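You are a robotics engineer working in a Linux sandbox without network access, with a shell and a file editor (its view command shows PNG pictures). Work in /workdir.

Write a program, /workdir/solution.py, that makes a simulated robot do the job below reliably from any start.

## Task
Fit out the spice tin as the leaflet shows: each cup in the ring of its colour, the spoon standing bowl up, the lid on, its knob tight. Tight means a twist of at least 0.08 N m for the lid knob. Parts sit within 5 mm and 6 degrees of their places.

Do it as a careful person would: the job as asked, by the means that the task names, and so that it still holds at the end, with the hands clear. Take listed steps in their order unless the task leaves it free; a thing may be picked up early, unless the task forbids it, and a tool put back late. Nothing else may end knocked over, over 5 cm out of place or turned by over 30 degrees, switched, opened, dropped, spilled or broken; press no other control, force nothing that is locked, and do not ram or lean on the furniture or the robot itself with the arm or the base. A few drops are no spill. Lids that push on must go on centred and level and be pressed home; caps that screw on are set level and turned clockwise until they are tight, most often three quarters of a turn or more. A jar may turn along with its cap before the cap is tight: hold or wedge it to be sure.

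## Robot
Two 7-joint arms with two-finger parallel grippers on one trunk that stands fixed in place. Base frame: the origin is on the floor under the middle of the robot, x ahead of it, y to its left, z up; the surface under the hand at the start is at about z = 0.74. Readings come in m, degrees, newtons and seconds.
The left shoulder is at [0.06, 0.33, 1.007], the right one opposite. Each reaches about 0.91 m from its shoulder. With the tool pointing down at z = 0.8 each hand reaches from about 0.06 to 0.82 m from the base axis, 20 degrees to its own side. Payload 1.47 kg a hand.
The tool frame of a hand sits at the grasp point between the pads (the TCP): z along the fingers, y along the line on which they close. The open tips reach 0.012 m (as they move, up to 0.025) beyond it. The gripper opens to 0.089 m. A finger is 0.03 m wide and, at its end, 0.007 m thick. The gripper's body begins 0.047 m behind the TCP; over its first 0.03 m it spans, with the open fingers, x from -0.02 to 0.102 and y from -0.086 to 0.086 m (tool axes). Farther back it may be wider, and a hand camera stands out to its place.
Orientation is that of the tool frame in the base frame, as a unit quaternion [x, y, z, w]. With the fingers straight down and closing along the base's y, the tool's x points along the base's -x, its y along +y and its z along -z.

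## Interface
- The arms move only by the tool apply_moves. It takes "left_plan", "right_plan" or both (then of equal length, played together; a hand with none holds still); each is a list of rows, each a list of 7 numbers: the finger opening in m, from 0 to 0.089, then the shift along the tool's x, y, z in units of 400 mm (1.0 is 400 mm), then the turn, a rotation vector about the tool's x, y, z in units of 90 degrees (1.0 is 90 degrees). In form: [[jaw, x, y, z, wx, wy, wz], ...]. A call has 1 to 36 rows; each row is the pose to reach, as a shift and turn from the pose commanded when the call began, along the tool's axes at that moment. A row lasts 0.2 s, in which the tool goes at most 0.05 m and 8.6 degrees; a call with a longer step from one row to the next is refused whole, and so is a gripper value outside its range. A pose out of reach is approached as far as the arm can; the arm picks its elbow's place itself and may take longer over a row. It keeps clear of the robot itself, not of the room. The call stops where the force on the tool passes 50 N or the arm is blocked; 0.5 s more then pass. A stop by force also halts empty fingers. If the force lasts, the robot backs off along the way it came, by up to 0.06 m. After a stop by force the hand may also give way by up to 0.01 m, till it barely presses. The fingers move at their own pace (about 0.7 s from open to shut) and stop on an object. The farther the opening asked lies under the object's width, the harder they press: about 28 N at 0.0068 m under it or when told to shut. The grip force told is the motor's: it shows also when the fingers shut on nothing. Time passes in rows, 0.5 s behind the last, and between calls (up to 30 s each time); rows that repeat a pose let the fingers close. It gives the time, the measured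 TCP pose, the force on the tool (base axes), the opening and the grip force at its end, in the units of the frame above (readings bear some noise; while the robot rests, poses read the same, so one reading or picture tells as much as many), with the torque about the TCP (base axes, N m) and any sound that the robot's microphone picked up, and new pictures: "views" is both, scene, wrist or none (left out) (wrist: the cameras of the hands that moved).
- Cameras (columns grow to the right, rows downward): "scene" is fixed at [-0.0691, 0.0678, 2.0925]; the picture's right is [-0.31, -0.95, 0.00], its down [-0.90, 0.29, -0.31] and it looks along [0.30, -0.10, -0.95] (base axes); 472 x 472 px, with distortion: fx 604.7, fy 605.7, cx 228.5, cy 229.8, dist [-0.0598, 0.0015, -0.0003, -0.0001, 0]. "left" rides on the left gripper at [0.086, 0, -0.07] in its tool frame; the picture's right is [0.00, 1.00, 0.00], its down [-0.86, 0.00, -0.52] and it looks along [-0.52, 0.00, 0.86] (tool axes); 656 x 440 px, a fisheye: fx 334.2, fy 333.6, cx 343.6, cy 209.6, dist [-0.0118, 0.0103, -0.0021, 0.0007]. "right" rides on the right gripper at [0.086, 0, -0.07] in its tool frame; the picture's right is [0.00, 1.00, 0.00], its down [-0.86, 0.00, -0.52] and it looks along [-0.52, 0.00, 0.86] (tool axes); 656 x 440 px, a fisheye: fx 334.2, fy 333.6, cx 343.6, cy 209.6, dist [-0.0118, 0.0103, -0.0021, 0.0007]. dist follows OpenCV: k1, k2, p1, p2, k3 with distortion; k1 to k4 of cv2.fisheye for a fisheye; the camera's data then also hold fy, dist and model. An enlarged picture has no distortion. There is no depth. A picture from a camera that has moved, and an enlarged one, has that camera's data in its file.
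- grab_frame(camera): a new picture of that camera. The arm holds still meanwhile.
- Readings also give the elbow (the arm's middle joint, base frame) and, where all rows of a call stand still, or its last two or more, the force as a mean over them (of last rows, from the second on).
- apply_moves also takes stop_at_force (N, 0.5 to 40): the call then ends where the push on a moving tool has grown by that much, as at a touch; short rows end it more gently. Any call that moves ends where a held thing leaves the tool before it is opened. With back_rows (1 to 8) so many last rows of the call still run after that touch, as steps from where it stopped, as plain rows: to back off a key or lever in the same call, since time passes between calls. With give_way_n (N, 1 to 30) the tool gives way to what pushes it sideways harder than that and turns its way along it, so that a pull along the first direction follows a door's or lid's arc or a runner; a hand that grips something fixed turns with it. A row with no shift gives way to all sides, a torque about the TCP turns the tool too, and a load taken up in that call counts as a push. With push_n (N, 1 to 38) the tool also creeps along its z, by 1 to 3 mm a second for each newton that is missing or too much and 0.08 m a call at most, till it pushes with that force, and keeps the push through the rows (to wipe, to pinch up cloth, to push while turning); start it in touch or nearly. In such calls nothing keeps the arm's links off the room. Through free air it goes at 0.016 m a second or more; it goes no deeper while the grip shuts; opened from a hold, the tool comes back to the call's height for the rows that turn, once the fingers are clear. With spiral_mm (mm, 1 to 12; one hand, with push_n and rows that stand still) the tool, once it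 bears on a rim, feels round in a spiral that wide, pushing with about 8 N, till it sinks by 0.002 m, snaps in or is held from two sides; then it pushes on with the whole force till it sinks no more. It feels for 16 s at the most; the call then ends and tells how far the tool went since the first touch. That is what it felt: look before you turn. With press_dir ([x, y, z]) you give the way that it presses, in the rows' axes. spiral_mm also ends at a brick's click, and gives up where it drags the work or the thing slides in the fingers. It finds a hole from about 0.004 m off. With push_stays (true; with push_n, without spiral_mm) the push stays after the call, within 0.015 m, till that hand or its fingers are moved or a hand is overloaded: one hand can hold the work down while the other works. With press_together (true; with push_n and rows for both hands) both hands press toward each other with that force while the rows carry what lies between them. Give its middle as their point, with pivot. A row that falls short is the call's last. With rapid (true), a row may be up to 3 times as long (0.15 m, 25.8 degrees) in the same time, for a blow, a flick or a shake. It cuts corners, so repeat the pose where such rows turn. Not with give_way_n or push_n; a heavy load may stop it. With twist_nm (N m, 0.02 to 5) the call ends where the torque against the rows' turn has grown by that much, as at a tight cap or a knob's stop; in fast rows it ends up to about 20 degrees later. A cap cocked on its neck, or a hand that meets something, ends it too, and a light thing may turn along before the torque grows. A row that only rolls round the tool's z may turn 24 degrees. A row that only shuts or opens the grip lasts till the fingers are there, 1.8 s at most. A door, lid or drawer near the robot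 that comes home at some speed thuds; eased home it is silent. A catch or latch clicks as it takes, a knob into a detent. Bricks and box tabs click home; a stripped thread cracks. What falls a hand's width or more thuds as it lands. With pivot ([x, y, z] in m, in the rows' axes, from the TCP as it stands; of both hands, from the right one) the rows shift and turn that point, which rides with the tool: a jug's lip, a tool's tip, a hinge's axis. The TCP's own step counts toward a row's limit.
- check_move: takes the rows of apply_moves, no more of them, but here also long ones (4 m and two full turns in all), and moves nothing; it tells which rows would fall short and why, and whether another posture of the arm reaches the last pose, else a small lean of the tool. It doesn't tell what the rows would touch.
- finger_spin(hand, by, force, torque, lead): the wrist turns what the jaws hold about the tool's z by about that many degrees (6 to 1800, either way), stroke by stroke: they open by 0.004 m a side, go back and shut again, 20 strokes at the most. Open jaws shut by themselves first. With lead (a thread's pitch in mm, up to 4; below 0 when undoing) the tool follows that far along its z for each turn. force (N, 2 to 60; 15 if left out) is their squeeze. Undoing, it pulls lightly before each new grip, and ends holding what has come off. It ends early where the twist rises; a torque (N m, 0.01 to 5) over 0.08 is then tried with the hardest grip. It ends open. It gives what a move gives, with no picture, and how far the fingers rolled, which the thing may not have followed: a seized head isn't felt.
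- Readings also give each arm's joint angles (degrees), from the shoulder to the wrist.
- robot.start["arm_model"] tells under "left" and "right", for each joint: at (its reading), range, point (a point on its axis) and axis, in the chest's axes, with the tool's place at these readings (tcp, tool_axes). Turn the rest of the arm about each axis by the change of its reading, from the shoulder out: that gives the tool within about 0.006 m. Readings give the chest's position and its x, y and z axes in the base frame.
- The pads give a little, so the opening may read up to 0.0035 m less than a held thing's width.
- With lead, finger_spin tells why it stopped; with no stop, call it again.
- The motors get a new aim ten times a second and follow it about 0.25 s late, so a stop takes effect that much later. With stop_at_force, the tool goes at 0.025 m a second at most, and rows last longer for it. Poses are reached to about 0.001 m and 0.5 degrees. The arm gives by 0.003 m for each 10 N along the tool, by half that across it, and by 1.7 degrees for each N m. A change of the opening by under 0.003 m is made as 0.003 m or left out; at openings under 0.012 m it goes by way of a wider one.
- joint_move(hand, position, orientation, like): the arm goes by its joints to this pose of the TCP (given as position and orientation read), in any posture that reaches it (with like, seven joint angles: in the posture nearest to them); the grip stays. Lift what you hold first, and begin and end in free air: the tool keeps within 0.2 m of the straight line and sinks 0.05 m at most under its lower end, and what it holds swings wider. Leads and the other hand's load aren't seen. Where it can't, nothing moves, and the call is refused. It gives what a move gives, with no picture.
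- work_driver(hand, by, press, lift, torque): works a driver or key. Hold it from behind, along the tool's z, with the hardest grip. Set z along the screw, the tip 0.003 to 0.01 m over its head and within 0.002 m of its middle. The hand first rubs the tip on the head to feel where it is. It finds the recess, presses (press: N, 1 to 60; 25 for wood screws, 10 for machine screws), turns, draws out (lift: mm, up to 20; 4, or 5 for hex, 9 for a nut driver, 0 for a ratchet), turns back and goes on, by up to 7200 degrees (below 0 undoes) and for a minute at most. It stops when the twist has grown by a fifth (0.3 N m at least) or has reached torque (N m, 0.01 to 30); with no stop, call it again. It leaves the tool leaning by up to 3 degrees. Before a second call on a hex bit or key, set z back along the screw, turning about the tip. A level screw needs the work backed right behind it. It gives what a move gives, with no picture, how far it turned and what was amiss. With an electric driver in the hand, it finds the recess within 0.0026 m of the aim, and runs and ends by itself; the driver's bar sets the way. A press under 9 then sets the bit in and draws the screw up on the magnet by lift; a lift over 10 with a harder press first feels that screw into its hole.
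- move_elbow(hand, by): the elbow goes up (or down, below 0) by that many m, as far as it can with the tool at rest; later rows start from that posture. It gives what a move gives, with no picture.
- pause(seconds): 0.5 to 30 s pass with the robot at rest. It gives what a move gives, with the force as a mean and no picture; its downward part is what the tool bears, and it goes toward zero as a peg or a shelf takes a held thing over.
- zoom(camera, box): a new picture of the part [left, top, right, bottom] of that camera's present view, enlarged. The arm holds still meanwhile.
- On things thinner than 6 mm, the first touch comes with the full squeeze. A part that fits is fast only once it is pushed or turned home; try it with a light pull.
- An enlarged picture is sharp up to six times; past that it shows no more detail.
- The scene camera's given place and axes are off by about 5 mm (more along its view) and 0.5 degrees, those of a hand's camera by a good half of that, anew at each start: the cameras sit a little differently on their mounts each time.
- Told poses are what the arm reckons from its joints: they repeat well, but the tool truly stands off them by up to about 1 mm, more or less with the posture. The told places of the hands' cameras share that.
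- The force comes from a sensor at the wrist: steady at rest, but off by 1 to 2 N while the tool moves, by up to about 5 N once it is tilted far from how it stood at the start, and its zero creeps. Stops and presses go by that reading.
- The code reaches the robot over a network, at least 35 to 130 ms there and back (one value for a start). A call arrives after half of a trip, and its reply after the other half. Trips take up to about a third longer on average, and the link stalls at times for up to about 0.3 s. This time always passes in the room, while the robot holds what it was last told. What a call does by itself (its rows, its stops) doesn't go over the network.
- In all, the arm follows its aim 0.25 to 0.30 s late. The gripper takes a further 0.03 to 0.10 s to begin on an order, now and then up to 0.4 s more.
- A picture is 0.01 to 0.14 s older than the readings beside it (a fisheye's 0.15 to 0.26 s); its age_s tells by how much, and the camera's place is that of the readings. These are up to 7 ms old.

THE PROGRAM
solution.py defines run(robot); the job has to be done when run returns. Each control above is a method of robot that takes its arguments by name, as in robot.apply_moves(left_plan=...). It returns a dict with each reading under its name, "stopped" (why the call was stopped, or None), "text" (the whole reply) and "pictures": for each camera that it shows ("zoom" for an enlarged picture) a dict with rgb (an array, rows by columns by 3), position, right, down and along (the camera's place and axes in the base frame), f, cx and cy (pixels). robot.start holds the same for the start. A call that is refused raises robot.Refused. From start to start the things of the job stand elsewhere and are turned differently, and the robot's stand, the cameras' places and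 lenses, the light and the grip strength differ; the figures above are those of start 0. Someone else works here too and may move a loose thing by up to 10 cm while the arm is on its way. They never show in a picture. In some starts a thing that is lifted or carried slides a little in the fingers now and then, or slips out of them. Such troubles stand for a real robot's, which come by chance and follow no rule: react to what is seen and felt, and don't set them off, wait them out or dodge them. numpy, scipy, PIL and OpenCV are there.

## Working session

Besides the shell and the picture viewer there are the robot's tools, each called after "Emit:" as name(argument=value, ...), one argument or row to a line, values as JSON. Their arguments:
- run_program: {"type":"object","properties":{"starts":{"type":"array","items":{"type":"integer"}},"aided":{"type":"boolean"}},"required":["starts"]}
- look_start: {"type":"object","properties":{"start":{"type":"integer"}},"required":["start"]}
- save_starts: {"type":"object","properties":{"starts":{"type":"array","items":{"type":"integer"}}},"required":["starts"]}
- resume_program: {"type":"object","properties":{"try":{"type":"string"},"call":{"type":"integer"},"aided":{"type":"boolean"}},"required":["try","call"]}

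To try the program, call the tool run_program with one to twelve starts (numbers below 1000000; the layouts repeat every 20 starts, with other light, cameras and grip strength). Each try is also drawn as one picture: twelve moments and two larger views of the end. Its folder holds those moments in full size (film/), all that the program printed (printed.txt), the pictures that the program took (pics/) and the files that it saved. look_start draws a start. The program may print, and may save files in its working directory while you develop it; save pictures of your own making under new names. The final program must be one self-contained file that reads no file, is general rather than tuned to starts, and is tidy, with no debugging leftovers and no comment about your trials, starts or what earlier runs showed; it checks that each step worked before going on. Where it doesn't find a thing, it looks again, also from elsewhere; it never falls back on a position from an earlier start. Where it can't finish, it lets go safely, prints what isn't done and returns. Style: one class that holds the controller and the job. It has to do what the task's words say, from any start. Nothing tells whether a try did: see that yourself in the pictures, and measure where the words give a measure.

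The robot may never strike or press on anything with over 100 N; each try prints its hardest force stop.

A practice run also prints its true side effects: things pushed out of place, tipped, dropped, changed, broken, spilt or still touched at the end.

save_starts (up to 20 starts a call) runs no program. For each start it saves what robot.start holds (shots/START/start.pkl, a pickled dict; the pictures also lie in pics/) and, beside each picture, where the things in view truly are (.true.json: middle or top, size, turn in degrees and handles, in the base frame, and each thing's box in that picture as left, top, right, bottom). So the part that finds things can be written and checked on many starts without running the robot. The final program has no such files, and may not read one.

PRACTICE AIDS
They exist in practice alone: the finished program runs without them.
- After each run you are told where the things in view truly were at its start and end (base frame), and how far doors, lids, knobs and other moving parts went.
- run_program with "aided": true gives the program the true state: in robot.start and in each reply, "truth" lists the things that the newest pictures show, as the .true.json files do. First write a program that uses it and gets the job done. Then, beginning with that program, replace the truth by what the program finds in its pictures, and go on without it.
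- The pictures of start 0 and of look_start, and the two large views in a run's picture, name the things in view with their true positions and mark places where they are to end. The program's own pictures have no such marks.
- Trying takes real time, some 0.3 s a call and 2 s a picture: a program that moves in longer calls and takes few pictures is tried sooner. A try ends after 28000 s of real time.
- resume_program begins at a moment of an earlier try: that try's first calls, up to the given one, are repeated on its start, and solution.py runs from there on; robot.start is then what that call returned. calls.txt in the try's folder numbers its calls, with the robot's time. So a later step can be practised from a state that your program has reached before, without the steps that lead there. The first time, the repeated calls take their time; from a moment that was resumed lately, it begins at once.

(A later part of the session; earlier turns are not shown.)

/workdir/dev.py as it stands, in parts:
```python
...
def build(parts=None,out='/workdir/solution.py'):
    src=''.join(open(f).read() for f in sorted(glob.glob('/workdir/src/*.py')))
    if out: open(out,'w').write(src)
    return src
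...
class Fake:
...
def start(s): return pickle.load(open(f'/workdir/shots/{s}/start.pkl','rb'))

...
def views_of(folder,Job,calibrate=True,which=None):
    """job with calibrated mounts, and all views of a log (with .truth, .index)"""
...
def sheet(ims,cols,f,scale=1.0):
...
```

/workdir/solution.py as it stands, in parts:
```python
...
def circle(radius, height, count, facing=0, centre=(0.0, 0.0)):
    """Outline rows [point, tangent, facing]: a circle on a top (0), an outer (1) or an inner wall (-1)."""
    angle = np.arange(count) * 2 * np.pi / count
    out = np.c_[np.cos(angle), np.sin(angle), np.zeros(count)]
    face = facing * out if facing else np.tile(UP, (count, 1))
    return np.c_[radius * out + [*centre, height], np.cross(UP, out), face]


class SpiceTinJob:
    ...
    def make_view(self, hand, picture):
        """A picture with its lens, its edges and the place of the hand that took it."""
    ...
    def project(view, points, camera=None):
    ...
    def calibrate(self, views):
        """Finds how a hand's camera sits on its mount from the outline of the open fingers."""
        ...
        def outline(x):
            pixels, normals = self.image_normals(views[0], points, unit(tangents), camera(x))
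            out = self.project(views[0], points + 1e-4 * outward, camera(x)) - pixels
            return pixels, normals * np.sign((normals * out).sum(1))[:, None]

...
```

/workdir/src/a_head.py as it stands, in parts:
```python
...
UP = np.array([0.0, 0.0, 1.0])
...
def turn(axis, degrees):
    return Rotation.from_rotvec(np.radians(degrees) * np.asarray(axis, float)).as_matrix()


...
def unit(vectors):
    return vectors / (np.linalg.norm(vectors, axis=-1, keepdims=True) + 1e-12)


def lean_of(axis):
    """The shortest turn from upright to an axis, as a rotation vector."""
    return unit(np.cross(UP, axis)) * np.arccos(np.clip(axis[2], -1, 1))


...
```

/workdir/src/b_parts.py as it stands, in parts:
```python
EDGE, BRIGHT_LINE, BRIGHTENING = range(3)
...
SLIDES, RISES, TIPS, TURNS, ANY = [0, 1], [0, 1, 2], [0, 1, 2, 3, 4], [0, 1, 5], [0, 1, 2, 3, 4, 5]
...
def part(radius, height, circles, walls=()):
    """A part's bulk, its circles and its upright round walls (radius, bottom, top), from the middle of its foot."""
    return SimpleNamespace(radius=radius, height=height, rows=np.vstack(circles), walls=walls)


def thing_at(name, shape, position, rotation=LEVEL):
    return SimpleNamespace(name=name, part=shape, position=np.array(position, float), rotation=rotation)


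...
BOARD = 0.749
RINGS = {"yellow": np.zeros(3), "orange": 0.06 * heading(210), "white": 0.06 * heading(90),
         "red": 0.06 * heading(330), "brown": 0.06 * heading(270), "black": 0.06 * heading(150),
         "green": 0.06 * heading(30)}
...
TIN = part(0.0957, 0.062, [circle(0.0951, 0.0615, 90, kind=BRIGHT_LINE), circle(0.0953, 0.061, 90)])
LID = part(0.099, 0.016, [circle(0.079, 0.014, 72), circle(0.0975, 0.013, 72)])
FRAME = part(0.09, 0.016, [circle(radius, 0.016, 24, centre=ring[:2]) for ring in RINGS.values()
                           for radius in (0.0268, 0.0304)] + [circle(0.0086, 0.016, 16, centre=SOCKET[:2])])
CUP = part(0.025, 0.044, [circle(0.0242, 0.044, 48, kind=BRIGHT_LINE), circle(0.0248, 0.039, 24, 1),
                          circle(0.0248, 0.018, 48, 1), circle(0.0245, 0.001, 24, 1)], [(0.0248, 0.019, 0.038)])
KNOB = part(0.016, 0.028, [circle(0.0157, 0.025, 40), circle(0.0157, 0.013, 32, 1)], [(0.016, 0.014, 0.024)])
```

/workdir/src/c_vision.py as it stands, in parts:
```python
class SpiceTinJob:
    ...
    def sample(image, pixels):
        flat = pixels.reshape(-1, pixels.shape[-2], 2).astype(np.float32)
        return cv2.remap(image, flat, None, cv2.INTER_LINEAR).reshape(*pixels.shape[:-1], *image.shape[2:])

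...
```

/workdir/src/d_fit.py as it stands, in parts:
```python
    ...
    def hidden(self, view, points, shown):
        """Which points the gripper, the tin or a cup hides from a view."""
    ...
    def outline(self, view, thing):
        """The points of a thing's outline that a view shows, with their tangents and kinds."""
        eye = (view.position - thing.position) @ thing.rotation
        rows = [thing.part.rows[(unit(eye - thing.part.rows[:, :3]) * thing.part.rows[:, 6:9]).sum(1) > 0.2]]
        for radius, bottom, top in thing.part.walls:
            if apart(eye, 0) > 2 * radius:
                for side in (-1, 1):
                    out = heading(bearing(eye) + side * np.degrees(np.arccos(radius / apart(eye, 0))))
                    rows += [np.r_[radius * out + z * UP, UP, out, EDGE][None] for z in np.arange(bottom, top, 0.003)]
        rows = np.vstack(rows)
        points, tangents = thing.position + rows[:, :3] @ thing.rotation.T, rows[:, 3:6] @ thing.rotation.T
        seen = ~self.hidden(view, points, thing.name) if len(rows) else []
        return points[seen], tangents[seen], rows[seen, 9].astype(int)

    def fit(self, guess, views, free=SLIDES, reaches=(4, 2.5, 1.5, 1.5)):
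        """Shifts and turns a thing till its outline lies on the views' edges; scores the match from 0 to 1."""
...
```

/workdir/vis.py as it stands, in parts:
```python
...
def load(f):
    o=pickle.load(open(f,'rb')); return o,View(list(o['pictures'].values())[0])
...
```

View /workdir/pics/m.png

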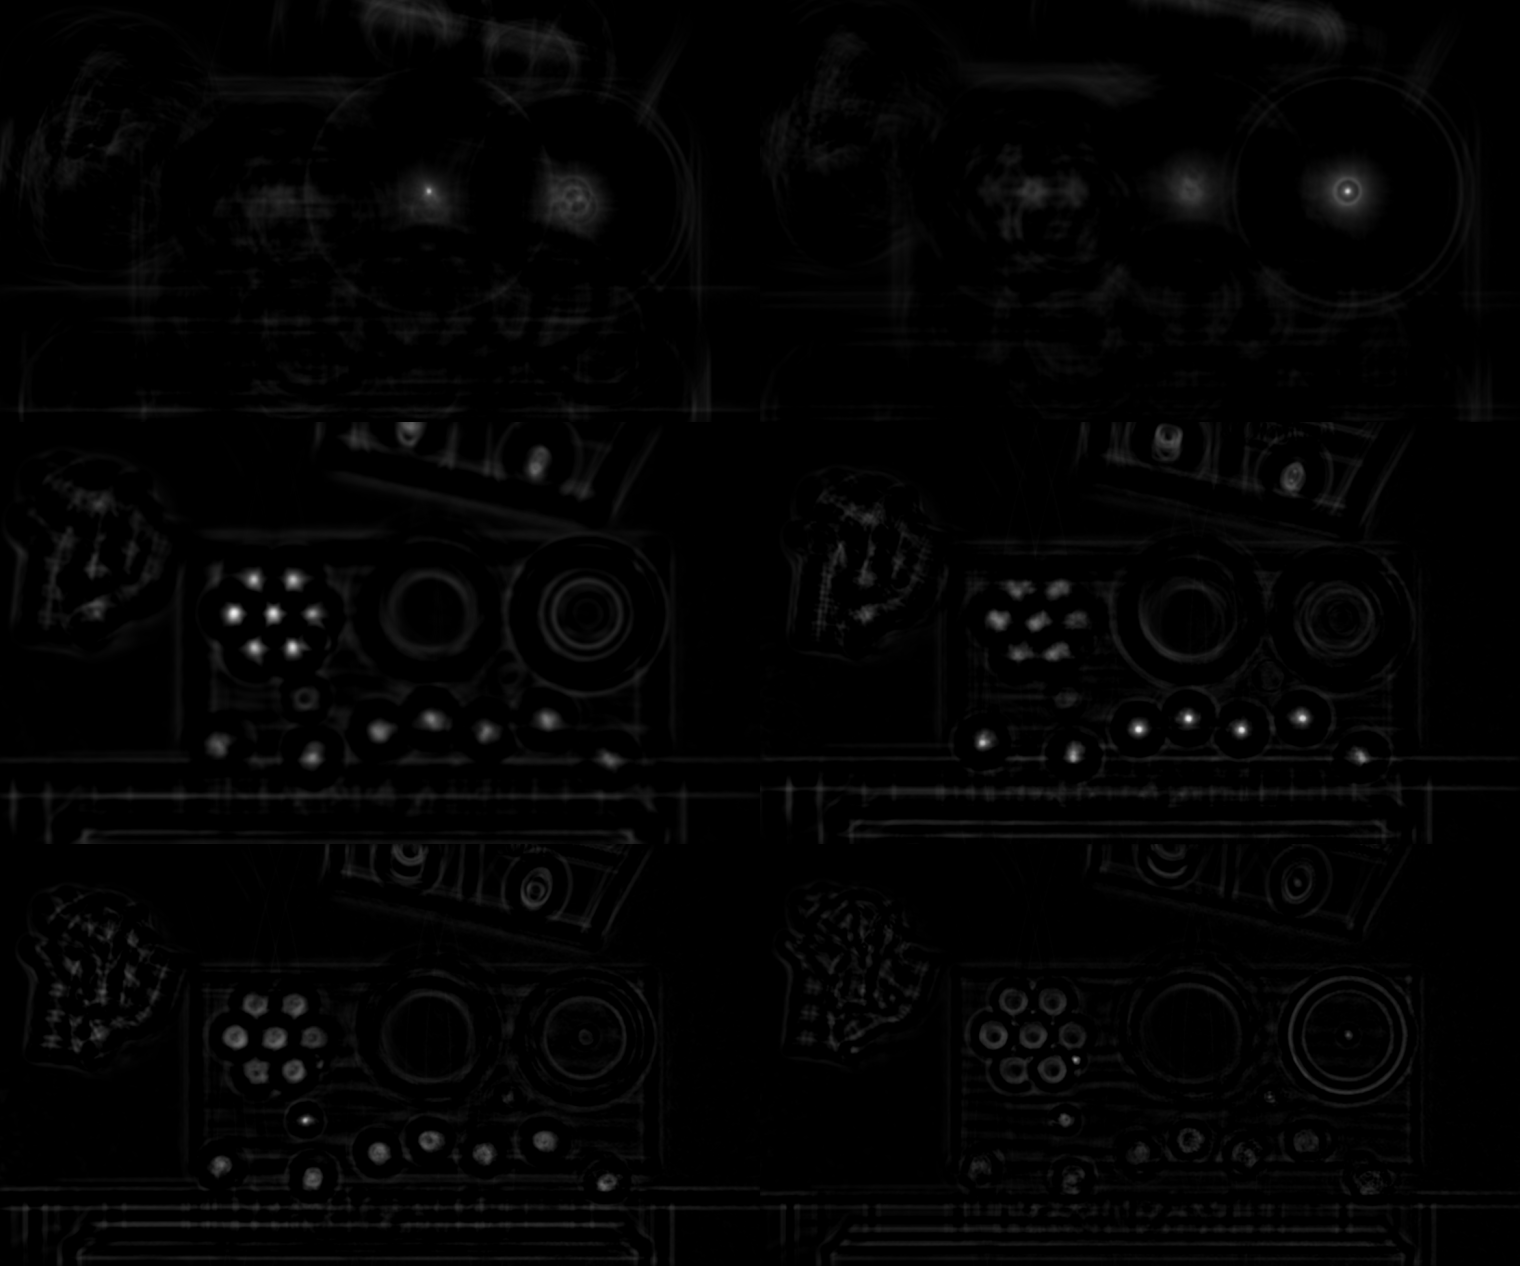

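```bash
cd /workdir && sed -n '/^def run/,$p' runs/009_start0/solution.py | head -30; cat >> dev.py <<'E'

def view_of_pkl(j,f,hand):
    from scipy.spatial.transform import Rotation
    o=pickle.load(open(f,'rb')); p=list(o['pictures'].values())[0]
    if hand+'_position' in o: j.state.update(o)
    else:
        A=np.c_[p['right'],p['down'],p['along']]; R=A@np.array([[0.0, -0.856, -0.517], [1.0, 0.0, 0.0], [0.0, -0.517, 0.856]]).T
        j.state[hand+'_orientation']=Rotation.from_matrix(R).as_quat(); j.state[hand+'_position']=np.array(p['position'])-R@[.086,0,-.0693]; j.state[hand+'_finger_gap']=.0888
    return j.make_view(hand,p)
def overlay(j,v,things,scale=1.0,box=None,gain=1.0,pad=25):
    im=cv2.resize(np.clip(v.rgb*gain,0,255).astype('u1'),None,fx=scale,fy=scale,interpolation=cv2.INTER_CUBIC); allp=[]
    for t,col in zip(things,[(0,255,0),(255,0,255),(0,255,255),(255,255,0)]*9):
        P,_,_=j.outline(v,t)
        if len(P)==0: continue
        px=(j.project(v,P)+.5)*scale-.5; allp.append(px)
        for u in px: cv2.circle(im,tuple(int(round(a*16)) for a in u),14,col,-1,cv2.LINE_AA,4)
    if box and allp:
        a=np.vstack(allp); c=(a.min(0)+a.max(0))/2; h=(a.max(0)-a.min(0)).max()/2+pad
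        im=cv2.warpAffine(im,np.array([[box/2/h,0,(h-c[0])*box/2/h],[0,box/2/h,(h-c[1])*box/2/h]]),(box,box),flags=cv2.INTER_AREA if h>box/2 else cv2.INTER_CUBIC)
    elif box: im=cv2.resize(im,(box,box))
    return im
def job0(Job,s=0):
    st=start(s); j=Job(Fake(st))
    for h in('left','right'): j.calibrate([j.make_view(h,st['pictures'][h])])
    return j
E
python3 - <<'E'
from dev import *
ims=[]
for n in range(7):
    o=pickle.load(open(f'runs/009_start0/s{n}.pkl','rb')); p=list(o['pictures'].values())[0]; print(n,o['right_position'],o['right_finger_gap'],p['f'])
    ims.append(cv2.resize(p['rgb'],(390,int(390*p['rgb'].shape[0]/p['rgb'].shape[1])),interpolation=cv2.INTER_AREA))
sheet(ims,4,'pics/m.png',1.0)
for n in (1,2,3):
    o=pickle.load(open(f'runs/004_start0/spoon{n}.pkl','rb')); p=list(o['pictures'].values())[0]; print(o.keys(),p['position'],p['f'])
E
grep -n spoon runs/004_start0/solution.py
```

```text
def run(robot):
    b=B(robot)
    robot.start['pictures']={}
    C=np.array([0.455,-0.060,0.76]); h='right'
    R=Y(-90); off=np.array([0,0.007,0])
    P=np.array([0.361,-0.185,0])+off; z=0.805-0.015+0.025; D=C+[-0.038,-0.0658,0]+off
    b.go(h,[P[0],P[1],0.85],R,jaw=0.025,hold=2); b.zoomat(h,[0.361,-0.185,0.78],80,'s0')
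    b.go(h,[P[0],P[1],z],R,step=0.01,hold=2);  b.zoomat(h,[0.361,-0.185,0.78],80,'s1')
    b.go(h,jaw=0.0,hold=4); b.say(h,'grip'); b.zoomat(h,[0.361,-0.185,0.78],80,'s2')
    b.go(h,[P[0],P[1],z+0.03],R,step=0.01); b.say(h,'lift')
    b.go(h,[P[0],P[1],z+0.075],R,step=0.03,hold=2); b.zoomat(h,[0.361,-0.185,0.85],80,'s3'); b.truth('spoon')
    b.go(h,[D[0],D[1],z+0.075],R); b.go(h,[D[0],D[1],z+0.025],R,step=0.015,hold=2); b.zoomat(h,D+[0,0,0.03],80,'s4')
    b.go(h,[D[0],D[1],z+0.0075],R,step=0.002,stop_at_force=2); b.say(h,f'down (z0 {z:.4f})'); b.zoomat(h,D+[0,0,0.03],80,'s5')
    b.go(h,jaw=0.012,hold=3); b.say(h,'open'); b.by(h,[0,0,0.03],step=0.01); b.go(h,[C[0],C[1]-0.06,0.87],R,jaw=0.089,hold=2); b.zoomat(h,D+[0,0,0.03],80,'s6')
    b.truth('spoon','frame')
    L=np.array([0.449,-0.317,0.776])
    b.go(h,[L[0],L[1],0.87],R,jaw=0.025); b.go(h,[L[0],L[1],0.805],R,hold=2);  b.zoomat(h,L,80,'l0')
    b.go(h,[L[0],L[1],0.78],R,step=0.002,stop_at_force=2); b.say(h,'glass')
    b.by(h,[0,0,0.002]); b.go(h,jaw=0.0,hold=4); b.say(h,'grip'); b.zoomat(h,L,80,'l1')
    b.by(h,[0,0,0.02],step=0.005); b.say(h,'lift');  b.by(h,[0,0,0.065],step=0.02,hold=3); b.say(h,'lift'); b.snap(h,'l2'); b.truth('lid')
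0 [0.3612, -0.1789, 0.8503] 0.0244 1307.5
1 [0.361, -0.1774, 0.8149] 0.0244 1257.1
2 [0.361, -0.1774, 0.8149] 0.004 1257.1
3 [0.3608, -0.1779, 0.8908] 0.004 1269.1
4 [0.4162, -0.1197, 0.84] 0.004 1297.1
5 [0.4176, -0.1182, 0.8223] 0.004 1268.0
6 [0.4555, -0.1206, 0.8697] 0.0888 1238.1
dict_keys(['stopped', 'text', '4.29 times; it has an f, cx and cy of its own', 'truth', 'pictures']) [ 0.31 -0.18  0.92] 1435.3
dict_keys(['stopped', 'text', '3.80 times; it has an f, cx and cy of its own', 'truth', 'pictures']) [ 0.24 -0.18  0.92] 1270.2
dict_keys(['stopped', 'text', '3.88 times; it has an f, cx and cy of its own', 'truth', 'pictures']) [ 0.33 -0.08  0.94] 1298.3
51:    zoomat('right',[0.361,-0.185,0.777],70,'spoon1')
53:    zoomat('right',[0.361,-0.185,0.777],80,'spoon2')
55:    zoomat('right',[0.361,-0.185,0.777],80,'spoon3')
```

View /workdir/pics/m.png

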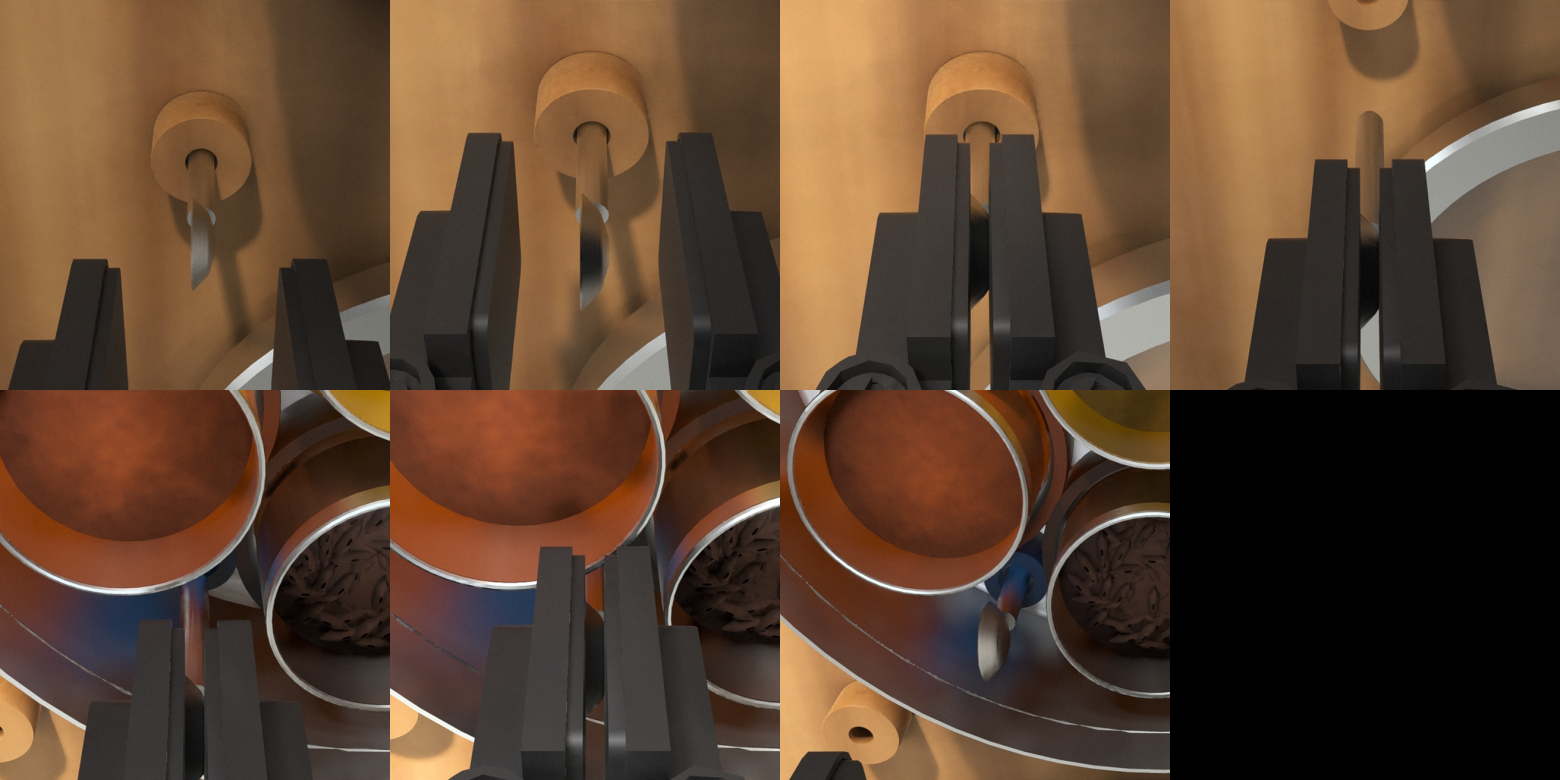

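```bash
cd /workdir && python3 - <<'E'
s=open('/workdir/src/b_parts.py').read()
s=s.replace('''[(0.016, 0.014, 0.024)])
''','''[(0.016, 0.014, 0.024)])
BOWL = np.array([np.r_[-0.002, 0.009 * c, 0.047 + 0.009 * s, 0, -s, c, 0, 0, 0, EDGE]
                 for c, s, _ in map(heading, range(-60, 241, 10))])
SPOON = part(0.011, 0.056, [BOWL, circle(0.0086, 0.014, 1)], [(0.003, 0.017, 0.038)])
HOLDER = part(0.011, 0.014, [circle(0.011, 0.014, 36), circle(0.0037, 0.014, 16), circle(0.011, 0.0, 24, 1)],
              [(0.011, 0.001, 0.014)])
''')
open('/workdir/src/b_parts.py','w').write(s)
s=open('/workdir/src/d_fit.py').read()
s=s.replace('''        rows = [thing.part.rows[(unit(eye - thing.part.rows[:, :3]) * thing.part.rows[:, 6:9]).sum(1) > 0.2]]
''','''        rows = thing.part.rows
        facing = (unit(eye - rows[:, :3]) * rows[:, 6:9]).sum(1)
        rows = [rows[(facing > 0.2) | (facing == 0)]]
''')
open('/workdir/src/d_fit.py','w').write(s)
E
cat > t2.py <<'E'
from dev import *
exec(build(out=None))
j=job0(SpiceTinJob)
ims=[]
V=[view_of_pkl(j,f'runs/004_start0/spoon{n}.pkl','right') for n in(1,2,3)]+[view_of_pkl(j,f'runs/009_start0/s{n}.pkl','right') for n in(0,)]
for v in V:
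    h=j.fit(thing_at('holder',HOLDER,[.361,-.185,BOARD]),[v],reaches=(8,4,2)); s=j.fit(thing_at('spoon',SPOON,h.position),[v]); print(h.position*1000,h.score,s.position*1000,s.score)
    ims.append(overlay(j,v,[h,thing_at('spoon',SPOON,h.position)],1,390))
for f,hand,sh,p in(('004_start0/knob1','right',KNOB,[.361,.068]),('004_start0/cup1','right',CUP,[.285,-.39]),('010_start0/k0','left',KNOB,[.361,.068]),('007_start0/chilli0','left',CUP,[.301,.078]),('007_start0/salt0','left',CUP,[.261,.246]),('007_start0/peppercorn0','right',CUP,[.277,-.045]),('004_start0/lid2','right',LID,[.449,-.317]),('004_start0/tin2','right',TIN,[.456,-.06])):
    v=view_of_pkl(j,f'runs/{f}.pkl',hand); t=j.fit(thing_at('x',sh,[*p,BOARD]),[v],reaches=(8,4,2,1.5)); print(f,t.position*1000,t.score)
    ims.append(overlay(j,v,[t],1 if not v.fisheye else 3,390,1.3))
sheet(ims,4,'pics/m.png')
E
python3 t2.py
```

```text
[ 359.63 -184.11  749.  ] 0.17256461 [ 359.74 -184.08  749.  ] 0.29852453
[ 359.56 -183.39  749.  ] 0.22225712 [ 359.74 -182.69  749.  ] 0.35714287
[ 359.79 -183.48  749.  ] 0.28354627 [ 360.62 -182.97  749.  ] 0.5233887
[ 360.94 -184.61  749.  ] 0.23982476 [ 361.02 -185.26  749.  ] 0.1937013
004_start0/knob1 [359.99  67.86 749.  ] 0.14716862
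004_start0/cup1 [ 283.94 -389.31  749.  ] 0.6039604
010_start0/k0 [360.55  69.05 749.  ] 0.2753623
007_start0/chilli0 [301.02  77.92 749.  ] 0.68686867
007_start0/salt0 [261.11 245.78 749.  ] 0.7736525
007_start0/peppercorn0 [276.79 -44.74 749.  ] 0.79146296
004_start0/lid2 [ 447.47 -316.    749.  ] 0.82945734
004_start0/tin2 [455.94 -60.21 749.  ] 0.25194412
```

View /workdir/pics/m.png

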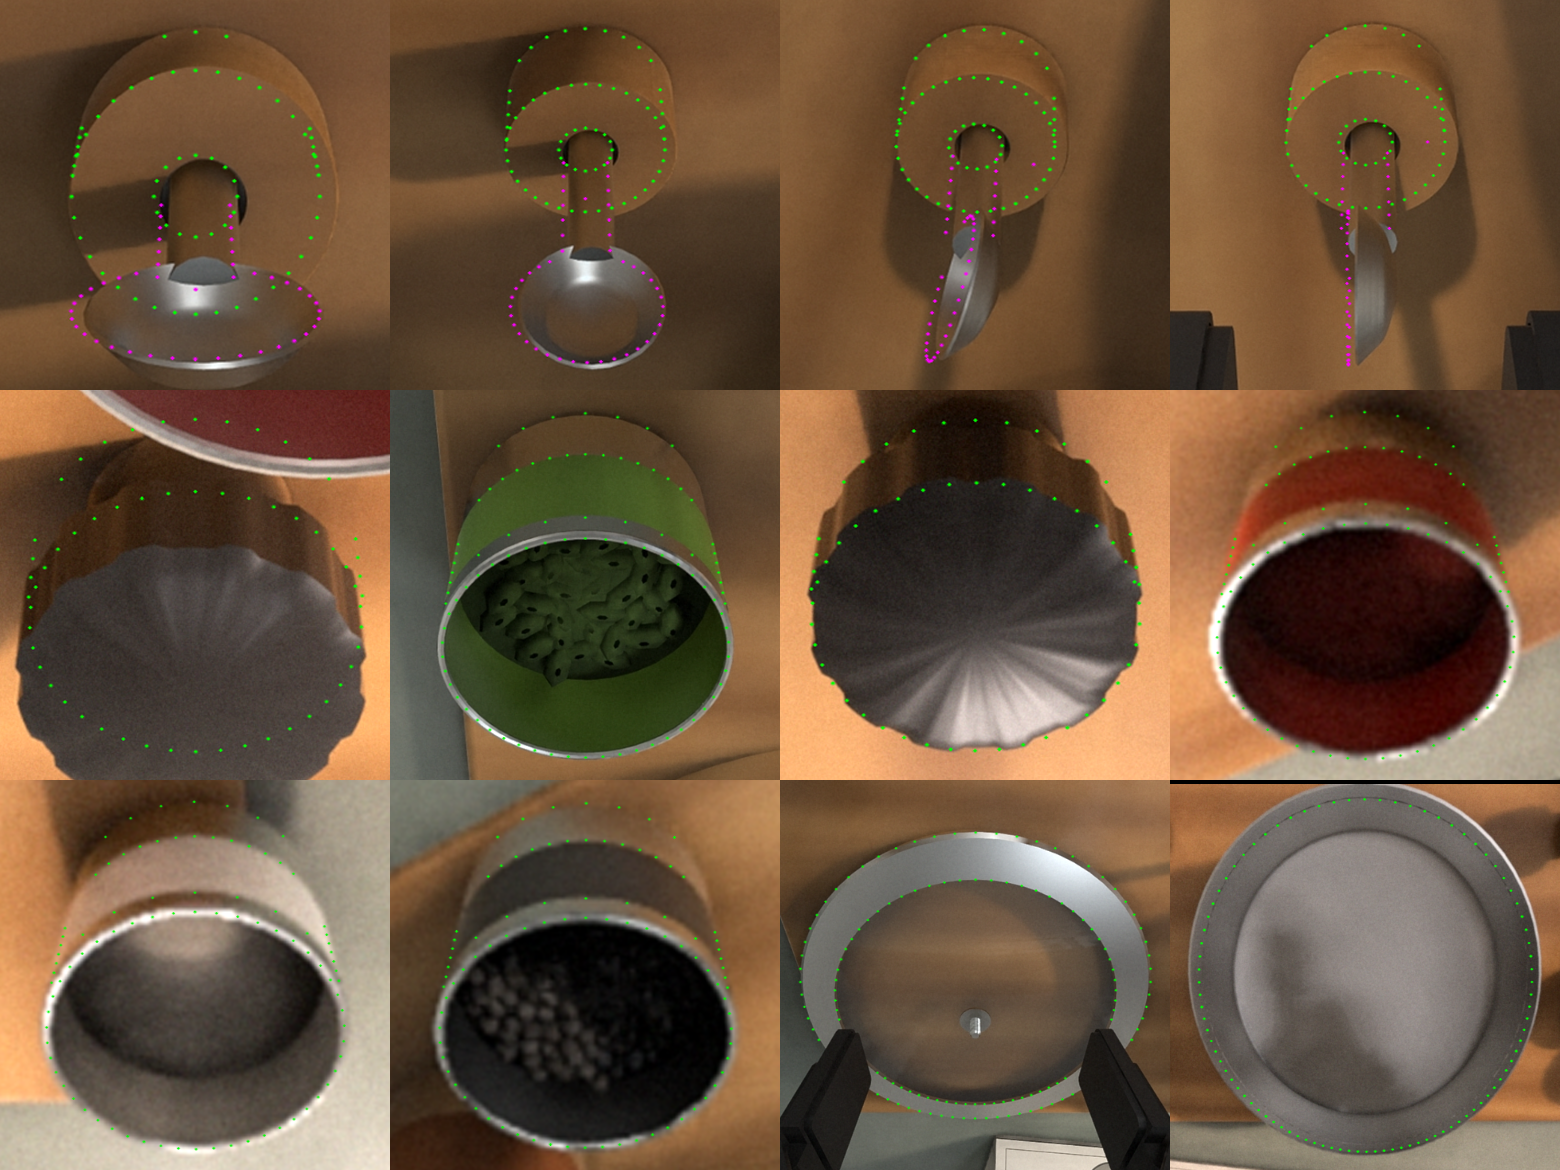

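```bash
cd /workdir && grep -n "knob1\|tin2" -B1 runs/004_start0/solution.py; python3 - <<'E'
from dev import *
exec(build(out=None))
j=job0(SpiceTinJob)
for h in j.mount: print(h,j.mount[h][0]*1000)
for n in ('knob1','tin2'):
    o=pickle.load(open(f'runs/004_start0/{n}.pkl','rb')); p=list(o['pictures'].values())[0]; print({k:v for k,v in p.items() if k!='rgb'})
for f,hand,sh,p in(('004_start0/knob1','left',KNOB,[.361,.068]),('004_start0/tin2','left',TIN,[.456,-.06]),('004_start0/tin2','right',TIN,[.456,-.06])):
    v=view_of_pkl(j,f'runs/{f}.pkl',hand); t=j.fit(thing_at('x',sh,[*p,BOARD]),[v],RISES,reaches=(24,16,8,4,2,1.5)); print(f,t.position*1000,t.score)
E
```

```text
69-    b.go('left',[0.33,0.068,0.85],DOWN)
70:    zoomat('left',[0.361,0.068,0.76],60,'knob1')
--
75-    b.go('left',[0.50,-0.06,0.92],DOWN)
76:    zoomat('left',[0.456,-0.06,0.76],200,'tin2')
left [ 85.95  -0.37 -63.53]
right [ 89.12  -0.1  -71.11]
{'position': array([0.24, 0.07, 0.92]), 'right': array([-0.,  1.,  0.]), 'down': array([ 0.86, -0.  ,  0.52]), 'along': array([ 0.52,  0.  , -0.86]), 'f': 1762.7, 'cx': 336.9, 'cy': 164.5, 'age_s': 0.241}
{'position': array([ 0.41, -0.06,  0.99]), 'right': array([-0.,  1.,  0.]), 'down': array([0.86, 0.  , 0.52]), 'along': array([ 0.52,  0.  , -0.86]), 'f': 400.4, 'cx': 333.7, 'cy': 445.6, 'age_s': 0.224}
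004_start0/knob1 [362.74  68.45 748.9 ] 0.30681482
004_start0/tin2 [455.33 -59.69 749.78] 0.56483054
004_start0/tin2 [453.17 -60.93 757.61] 0.5546079
```

```bash
cd /workdir && python3 - <<'E'
s=open('/workdir/src/b_parts.py').read()
s=s[:s.index('BOWL =')]+'''BOWL = np.array([np.r_[-0.0015, 0.0087 * c, 0.047 + 0.0087 * s, 0, -s, c, 0, 0, 0, EDGE]
                 for c, s, _ in map(heading, range(-60, 241, 10))])
SPOON = part(0.012, 0.056, [BOWL], [(0.003, 0.017, 0.038)])
HOLDER = part(0.012, 0.014, [circle(0.012, 0.014, 36), circle(0.0038, 0.014, 16), circle(0.012, 0.0, 24, 1)],
              [(0.012, 0.001, 0.014)])


'''
open('/workdir/src/b_parts.py','w').write(s)
E
cat > t3.py <<'E'
from dev import *
exec(build(out=None))
COL={'turmeric':'yellow','masala':'orange','salt':'white','chilli':'red','clove':'brown','peppercorn':'black','cardamom':'green'}
out=[]
for r in sorted(glob.glob('runs/013_start1*')):
    j,vs=views_of(r,SpiceTinJob); T={}
    for v in vs: T.update(v.truth)
    vs=vs[2:]; line=r[-3:]
    for n,sh in(('spice tin',TIN),('spice tin lid',LID),('cup frame',FRAME),('lid knob',KNOB),('spice spoon',HOLDER),('spice spoon',SPOON)):
        c=[*T[n]['centre'][:2],BOARD]
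        t=j.fit(thing_at(n,sh,c,turn(UP,T[n]['yaw']+90)),vs,RISES+[5]*(sh is FRAME)); line+=f' | {n[-5:]} {((t.position-c)*1000).round(1)} {t.score:.2f}'
        if sh is TIN: j.things['tin']=t
        if sh is FRAME:
            for k,ring in RINGS.items():
                P=t.position+(circle(.0286,.016,24,centre=ring[:2])[:,:3])@t.rotation.T
                for v in vs:
                    m=~j.hidden(v,P,'')
                    if m.sum()>12: out.append(('ring',r,k,np.median(j.sample(v.rgb,j.project(v,P[m])),0),np.median(v.rgb[v.clear>0],0)))
    print(line); line='    '
    for n,k in COL.items():
        tt=T[n+' cup']; R=turn([0,-1,0],tt['tilt']); c=np.array(tt['centre'])-R[:,2]*.022
        t=j.fit(thing_at(k,CUP,c,R),vs,TIPS); line+=f' | {k[:3]} {((t.position+t.rotation[:,2]*.022-tt["centre"])*1000).round(1)} {np.degrees(np.linalg.norm(lean_of(t.rotation[:,2]))):.0f}/{tt["tilt"]} {t.score:.2f}'
        rows=np.vstack([circle(.0248,z,36,1) for z in(.024,.028,.032)])
        P=t.position+rows[:,:3]@t.rotation.T; N=rows[:,6:9]@t.rotation.T
        for v in vs:
            m=~j.hidden(v,P,'')&((unit(v.position-P)*N).sum(1)>.3)
            if m.sum()>8: out.append(('cup',r,k,np.median(j.sample(v.rgb,j.project(v,P[m])),0),np.median(v.rgb[v.clear>0],0)))
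    print(line)
pickle.dump(out,open('colours.pkl','wb'))
for kind in('ring','cup'):
    for k in COL.values():
        a=np.array([np.median([o[3] for o in out if o[0]==kind and o[2]==k and o[1]==r],0) for r in sorted(set(o[1] for o in out))])
        f=np.c_[np.log((a[:,0]+8)/(a[:,1]+8)),np.log((a[:,1]+8)/(a[:,2]+8)),np.log(a.max(1)+8)]
        print(kind,k,a.mean(0).round(),f.mean(0),f.std(0),f.min(0),f.max(0))
E
time python3 t3.py | sed 's/\[ */[/g; s/  */ /g'
```

```text
100 | e tin [-0.7 0.5 -1.4] 0.55 | n lid [-2. 1.2 -1.8] 0.89 | frame [0.1 -0.1 -0.4] 0.72 | knob [0.1 -0.1 0.5] 0.58 | spoon [-2.1 1.2 -0.2] 0.49 | spoon [-1.8 0.5 0.4] 0.40
 | yel [-2.1 0.9 0.4] 2/0 0.76 | ora [-0.3 -0.2 0.2] 1/0 0.74 | whi [-0. -0. 0.3] 0/0 0.71 | red [0.1 -0.2 0.6] 1/0 0.65 | bro [-1.9 0.9 0.7] 1/0 0.73 | bla [-1.2 -0.4 -1.1] 3/0 0.64 | gre [-1.7 1.9 0.8] 1/0 0.73
101 | e tin [0.4 0.3 0.3] 0.64 | n lid [1.3 -0.1 -0.7] 0.96 | frame [1.2 0.3 -2.2] 0.66 | knob [0.5 0.1 -0.9] 0.77 | spoon [1. -0.3 -0.9] 0.45 | spoon [0.2 -0.4 0.2] 0.31
 | yel [-0.8 -0. -1. ] 18/20 0.82 | ora [0.1 0.1 -1.3] 1/0 0.80 | whi [-0.4 -0.4 0.3] 0/0 0.66 | red [-0.1 -0.3 -0.9] 2/0 0.78 | bro [0.6 -0.5 -0.6] 2/0 0.76 | bla [0.3 -0.5 -1.2] 1/0 0.79 | gre [0.6 -1.1 -0.8] 2/0 0.74
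102 | e tin [-0.7 0.8 0. ] 0.62 | n lid [-0.2 0.9 -1.3] 0.96 | frame [-1.2 0.6 -2.1] 0.61 | knob [-0.6 0.7 -0.2] 0.70 | spoon [-0.4 0.8 -0.8] 0.43 | spoon [-1.3 1.7 -1.3] 0.40
 | yel [-0.7 0.3 -1.1] 1/0 0.77 | ora [-1.3 0.7 -0.3] 18/20 0.76 | whi [-1.3 0.5 -0.5] 0/0 0.66 | red [-0.9 0.8 -0.4] 1/0 0.78 | bro [-0.6 0.4 -0.6] 1/0 0.74 | bla [-1.1 0.2 -0.9] 2/0 0.85 | gre [-0.5 0.1 -0.3] 2/0 0.74
103 | e tin [-0.7 0.2 -0.7] 0.70 | n lid [-0.6 -0.4 -1. ] 0.90 | frame [-0.7 0.3 -0.5] 0.73 | knob [-0.5 0.4 0.1] 0.72 | spoon [-0.7 -0.1 -0.8] 0.54 | spoon [-1.4 0.5 -2. ] 0.32
 | yel [-1. -0.1 0.1] 1/0 0.79 | ora [-1.6 0.7 -0.3] 20/22 0.78 | whi [-0.4 0.1 1. ] 1/0 0.67 | red [-1. 0.3 -0.1] 1/0 0.77 | bro [-1. -0.2 -0.3] 1/0 0.82 | bla [-1.3 -0.1 -0.5] 1/0 0.82 | gre [-1. -0.3 0. ] 1/0 0.78
104 | e tin [-0.6 0.5 -0.6] 0.69 | n lid [-0.4 0.5 -1. ] 0.86 | frame [0.1 0.5 -0.5] 0.74 | knob [-0.2 0.2 0.3] 0.69 | spoon [-0.7 -0.1 -0.3] 0.39 | spoon [-0.7 1.1 1.8] 0.31
 | yel [-1.1 0. -0.3] 1/0 0.77 | ora [-0.2 0.3 0.4] 0/0 0.84 | whi [-0.1 -0.3 1.6] 21/23 0.63 | red [-0.5 0.3 0.1] 1/0 0.84 | bro [-0.8 -0.4 -0.5] 1/0 0.79 | bla [-0.6 -0.1 -0.3] 1/0 0.79 | gre [-0.6 0. 0.1] 2/0 0.78
105 | e tin [-0.2 -0.6 0.6] 0.59 | n lid [-1. -0.6 0.1] 0.92 | frame [-0.1 -0.4 0.3] 0.68 | knob [0.1 -0.4 0.9] 0.74 | spoon [-0.9 -1. 0.2] 0.41 | spoon [-1.2 -1.4 -0.2] 0.18
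 | yel [-1. -0.7 0.6] 2/0 0.64 | ora [-0.4 -0.2 -0. ] 1/0 0.81 | whi [-0.8 -0.1 -0.4] 1/0 0.72 | red [-0.7 -0.8 -1.1] 19/20 0.77 | bro [-0.9 -0.7 0.3] 1/0 0.82 | bla [-0.4 -0.8 0.2] 1/0 0.82 | gre [-1.2 0.4 1.4] 1/0 0.68
106 | e tin [0.1 0.3 -1.5] 0.65 | n lid [1.1 0.3 -2. ] 0.90 | frame [-0.1 -0.3 -1.4] 0.73 | knob [-0.6 -0.8 0. ] 0.55 | spoon [0.9 0.2 -1.8] 0.45 | spoon [0.8 -1.1 1.9] 0.21
 | yel [0.3 0.5 -0.9] 1/0 0.73 | ora [-0.9 -0.8 -0.3] 1/0 0.78 | whi [-0.5 -0.7 -0.4] 0/0 0.69 | red [-0.8 0.5 -2.1] 1/0 0.74 | bro [0.1 -0.3 -1.9] 1/0 0.66 | bla [-0.6 -0. -2.1] 1/0 0.69 | gre [0.4 -0. -1.5] 1/0 0.79
107 | e tin [-0.5 0.2 0.4] 0.61 | n lid [-0.1 0.1 -1. ] 0.90 | frame [-0.1 0.5 -1.5] 0.61 | knob [-0.4 -0.1 -0.7] 0.62 | spoon [0. -0. -0.5] 0.41 | spoon [-0.4 0.1 -3. ] 0.28
 | yel [-0.7 0.3 0.5] 1/0 0.68 | ora [-0.1 0.3 0. ] 2/0 0.71 | whi [-1.2 -0.1 -0.1] 2/0 0.62 | red [0. -0. -0.6] 1/0 0.64 | bro [-0.7 -0.1 0.3] 1/0 0.69 | bla [-0.7 -0.5 0.3] 1/0 0.68 | gre [-0.5 0.3 0.5] 2/0 0.72
109 | e tin [-0.9 1.1 0.8] 0.69 | n lid [-0.5 0.4 -0.5] 0.89 | frame [-0.5 1.8 -0.5] 0.72 | knob [-1. 1. 2.2] 0.68 | spoon [-0.6 1.5 1.6] 0.42 | spoon [-1.4 1.7 0.6] 0.31
 | yel [-0.7 0.2 0.2] 1/0 0.72 | ora [-0.9 1.1 1.5] 19/21 0.79 | whi [-0.5 1.6 1.1] 1/0 0.73 | red [-0.6 1.2 1.2] 0/0 0.85 | bro [-0.7 0.8 1.6] 1/0 0.78 | bla [-0.5 0.9 1.2] 0/0 0.82 | gre [-1. 0.5 0.6] 1/0 0.76
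112 | e tin [-0.4 0.9 -0. ] 0.66 | n lid [0.1 1.1 -1.3] 0.94 | frame [-0.5 1.3 -1.5] 0.68 | knob [-1.1 0.8 0.7] 0.71 | spoon [-0.4 0.8 -0. ] 0.46 | spoon [-0.9 1.1 -1.7] 0.24
 | yel [-1.4 0.5 -0.9] 19/20 0.79 | ora [-0.7 0.9 0.1] 1/0 0.76 | whi [-1.4 0.5 0.9] 1/0 0.65 | red [-0.7 0.7 -0.1] 1/0 0.85 | bro [-0. 0.6 -0.2] 1/0 0.84 | bla [-0.2 0.9 -0.2] 2/0 0.80 | gre [-0.3 0.7 -0.2] 1/0 0.77
115 | e tin [-0.7 -0. -0.2] 0.67 | n lid [-0.7 0.1 -0.7] 0.96 | frame [0.1 0. -2.4] 0.71 | knob [-0.6 -0.1 -1.1] 0.63 | spoon [-1. 0.9 1.2] 0.42 | spoon [-1. 0.4 1.3] 0.18
 | yel [-1.1 0.3 0.3] 1/0 0.75 | ora [-1.7 -0. -1.2] 21/22 0.79 | whi [-0.3 -0.5 0. ] 0/0 0.74 | red [-1.2 -0.7 -1.3] 1/0 0.83 | bro [-0.9 -0.1 -0.1] 1/0 0.78 | bla [-0.8 -0.8 -0.7] 1/0 0.87 | gre [-0.8 0.6 1.5] 18/19 0.77
116 | e tin [-0.3 0.5 0.7] 0.66 | n lid [-0. 0.2 -0.9] 0.95 | frame [-0.3 0.9 0.2] 0.64 | knob [0.4 0.6 2.4] 0.53 | spoon [-0.9 0.7 0.8] 0.52 | spoon [-1.3 -1.7 -1.7] 0.24
 | yel [-0.7 0.1 0.2] 1/0 0.80 | ora [-0.2 0.8 1.5] 1/0 0.79 | whi [0.7 0.5 2.3] 19/19 0.68 | red [-0.6 0.7 1. ] 1/0 0.78 | bro [-0.6 0. 0.5] 2/0 0.80 | bla [-0.7 0.4 0.7] 1/0 0.82 | gre [-0.8 -0.2 -0.8] 1/0 0.83
ring yellow [177. 132. 51.] [0.27 0.87 5.21] [0.03 0.11 0.13] [0.23 0.69 4.98] [0.33 1.1 5.38]
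ring orange [166. 89. 52.] [0.58 0.49 5.15] [0.06 0.11 0.13] [0.5 0.33 4.9 ] [0.7 0.72 5.34]
ring white [194. 185. 174.] [0.04 0.06 5.3 ] [0.03 0.03 0.12] [-0.01 0.01 5.08] [0.09 0.1 5.45]
ring red [139. 55. 42.] [0.84 0.25 4.98] [0.07 0.07 0.13] [0.74 0.17 4.78] [1. 0.42 5.16]
ring brown [94. 62. 46.] [0.37 0.27 4.62] [0.05 0.06 0.12] [0.31 0.15 4.44] [0.49 0.4 4.79]
ring black [61. 51. 45.] [0.15 0.12 4.22] [0.06 0.04 0.14] [0.08 0.06 3.95] [0.26 0.22 4.43]
ring green [105. 113. 61.] [-0.08 0.56 4.79] [0.04 0.06 0.11] [-0.15 0.5 4.55] [0.01 0.69 4.94]
cup yellow [121. 82. 7.] [0.35 1.75 4.83] [0.05 0.22 0.22] [0.21 1.48 4.47] [0.42 2.19 5.23]
cup orange [100. 42. 11.] [0.77 0.96 4.66] [0.06 0.06 0.23] [0.63 0.85 4.35] [0.86 1.05 5.07]
cup white [108. 92. 80.] [0.15 0.13 4.74] [0.06 0.04 0.13] [0.04 0.06 4.5 ] [0.26 0.19 4.99]
cup red [91. 25. 12.] [1.06 0.49 4.5 ] [0.1 0.06 0.4 ] [0.93 0.38 3.97] [1.25 0.6 5.38]
cup brown [56. 32. 17.] [0.47 0.47 4.14] [0.06 0.07 0.21] [0.33 0.3 3.84] [0.56 0.56 4.54]
cup black [32. 23. 16.] [0.25 0.27 3.66] [0.07 0.1 0.17] [0.13 0.08 3.39] [0.37 0.48 4.1 ]
cup green [60. 71. 28.] [-0.15 0.78 4.36] [0.06 0.04 0.13] [-0.24 0.71 4.2 ] [-0.02 0.88 4.55]
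real	0m23.655s
user	0m22.590s
sys	0m1.275s
```

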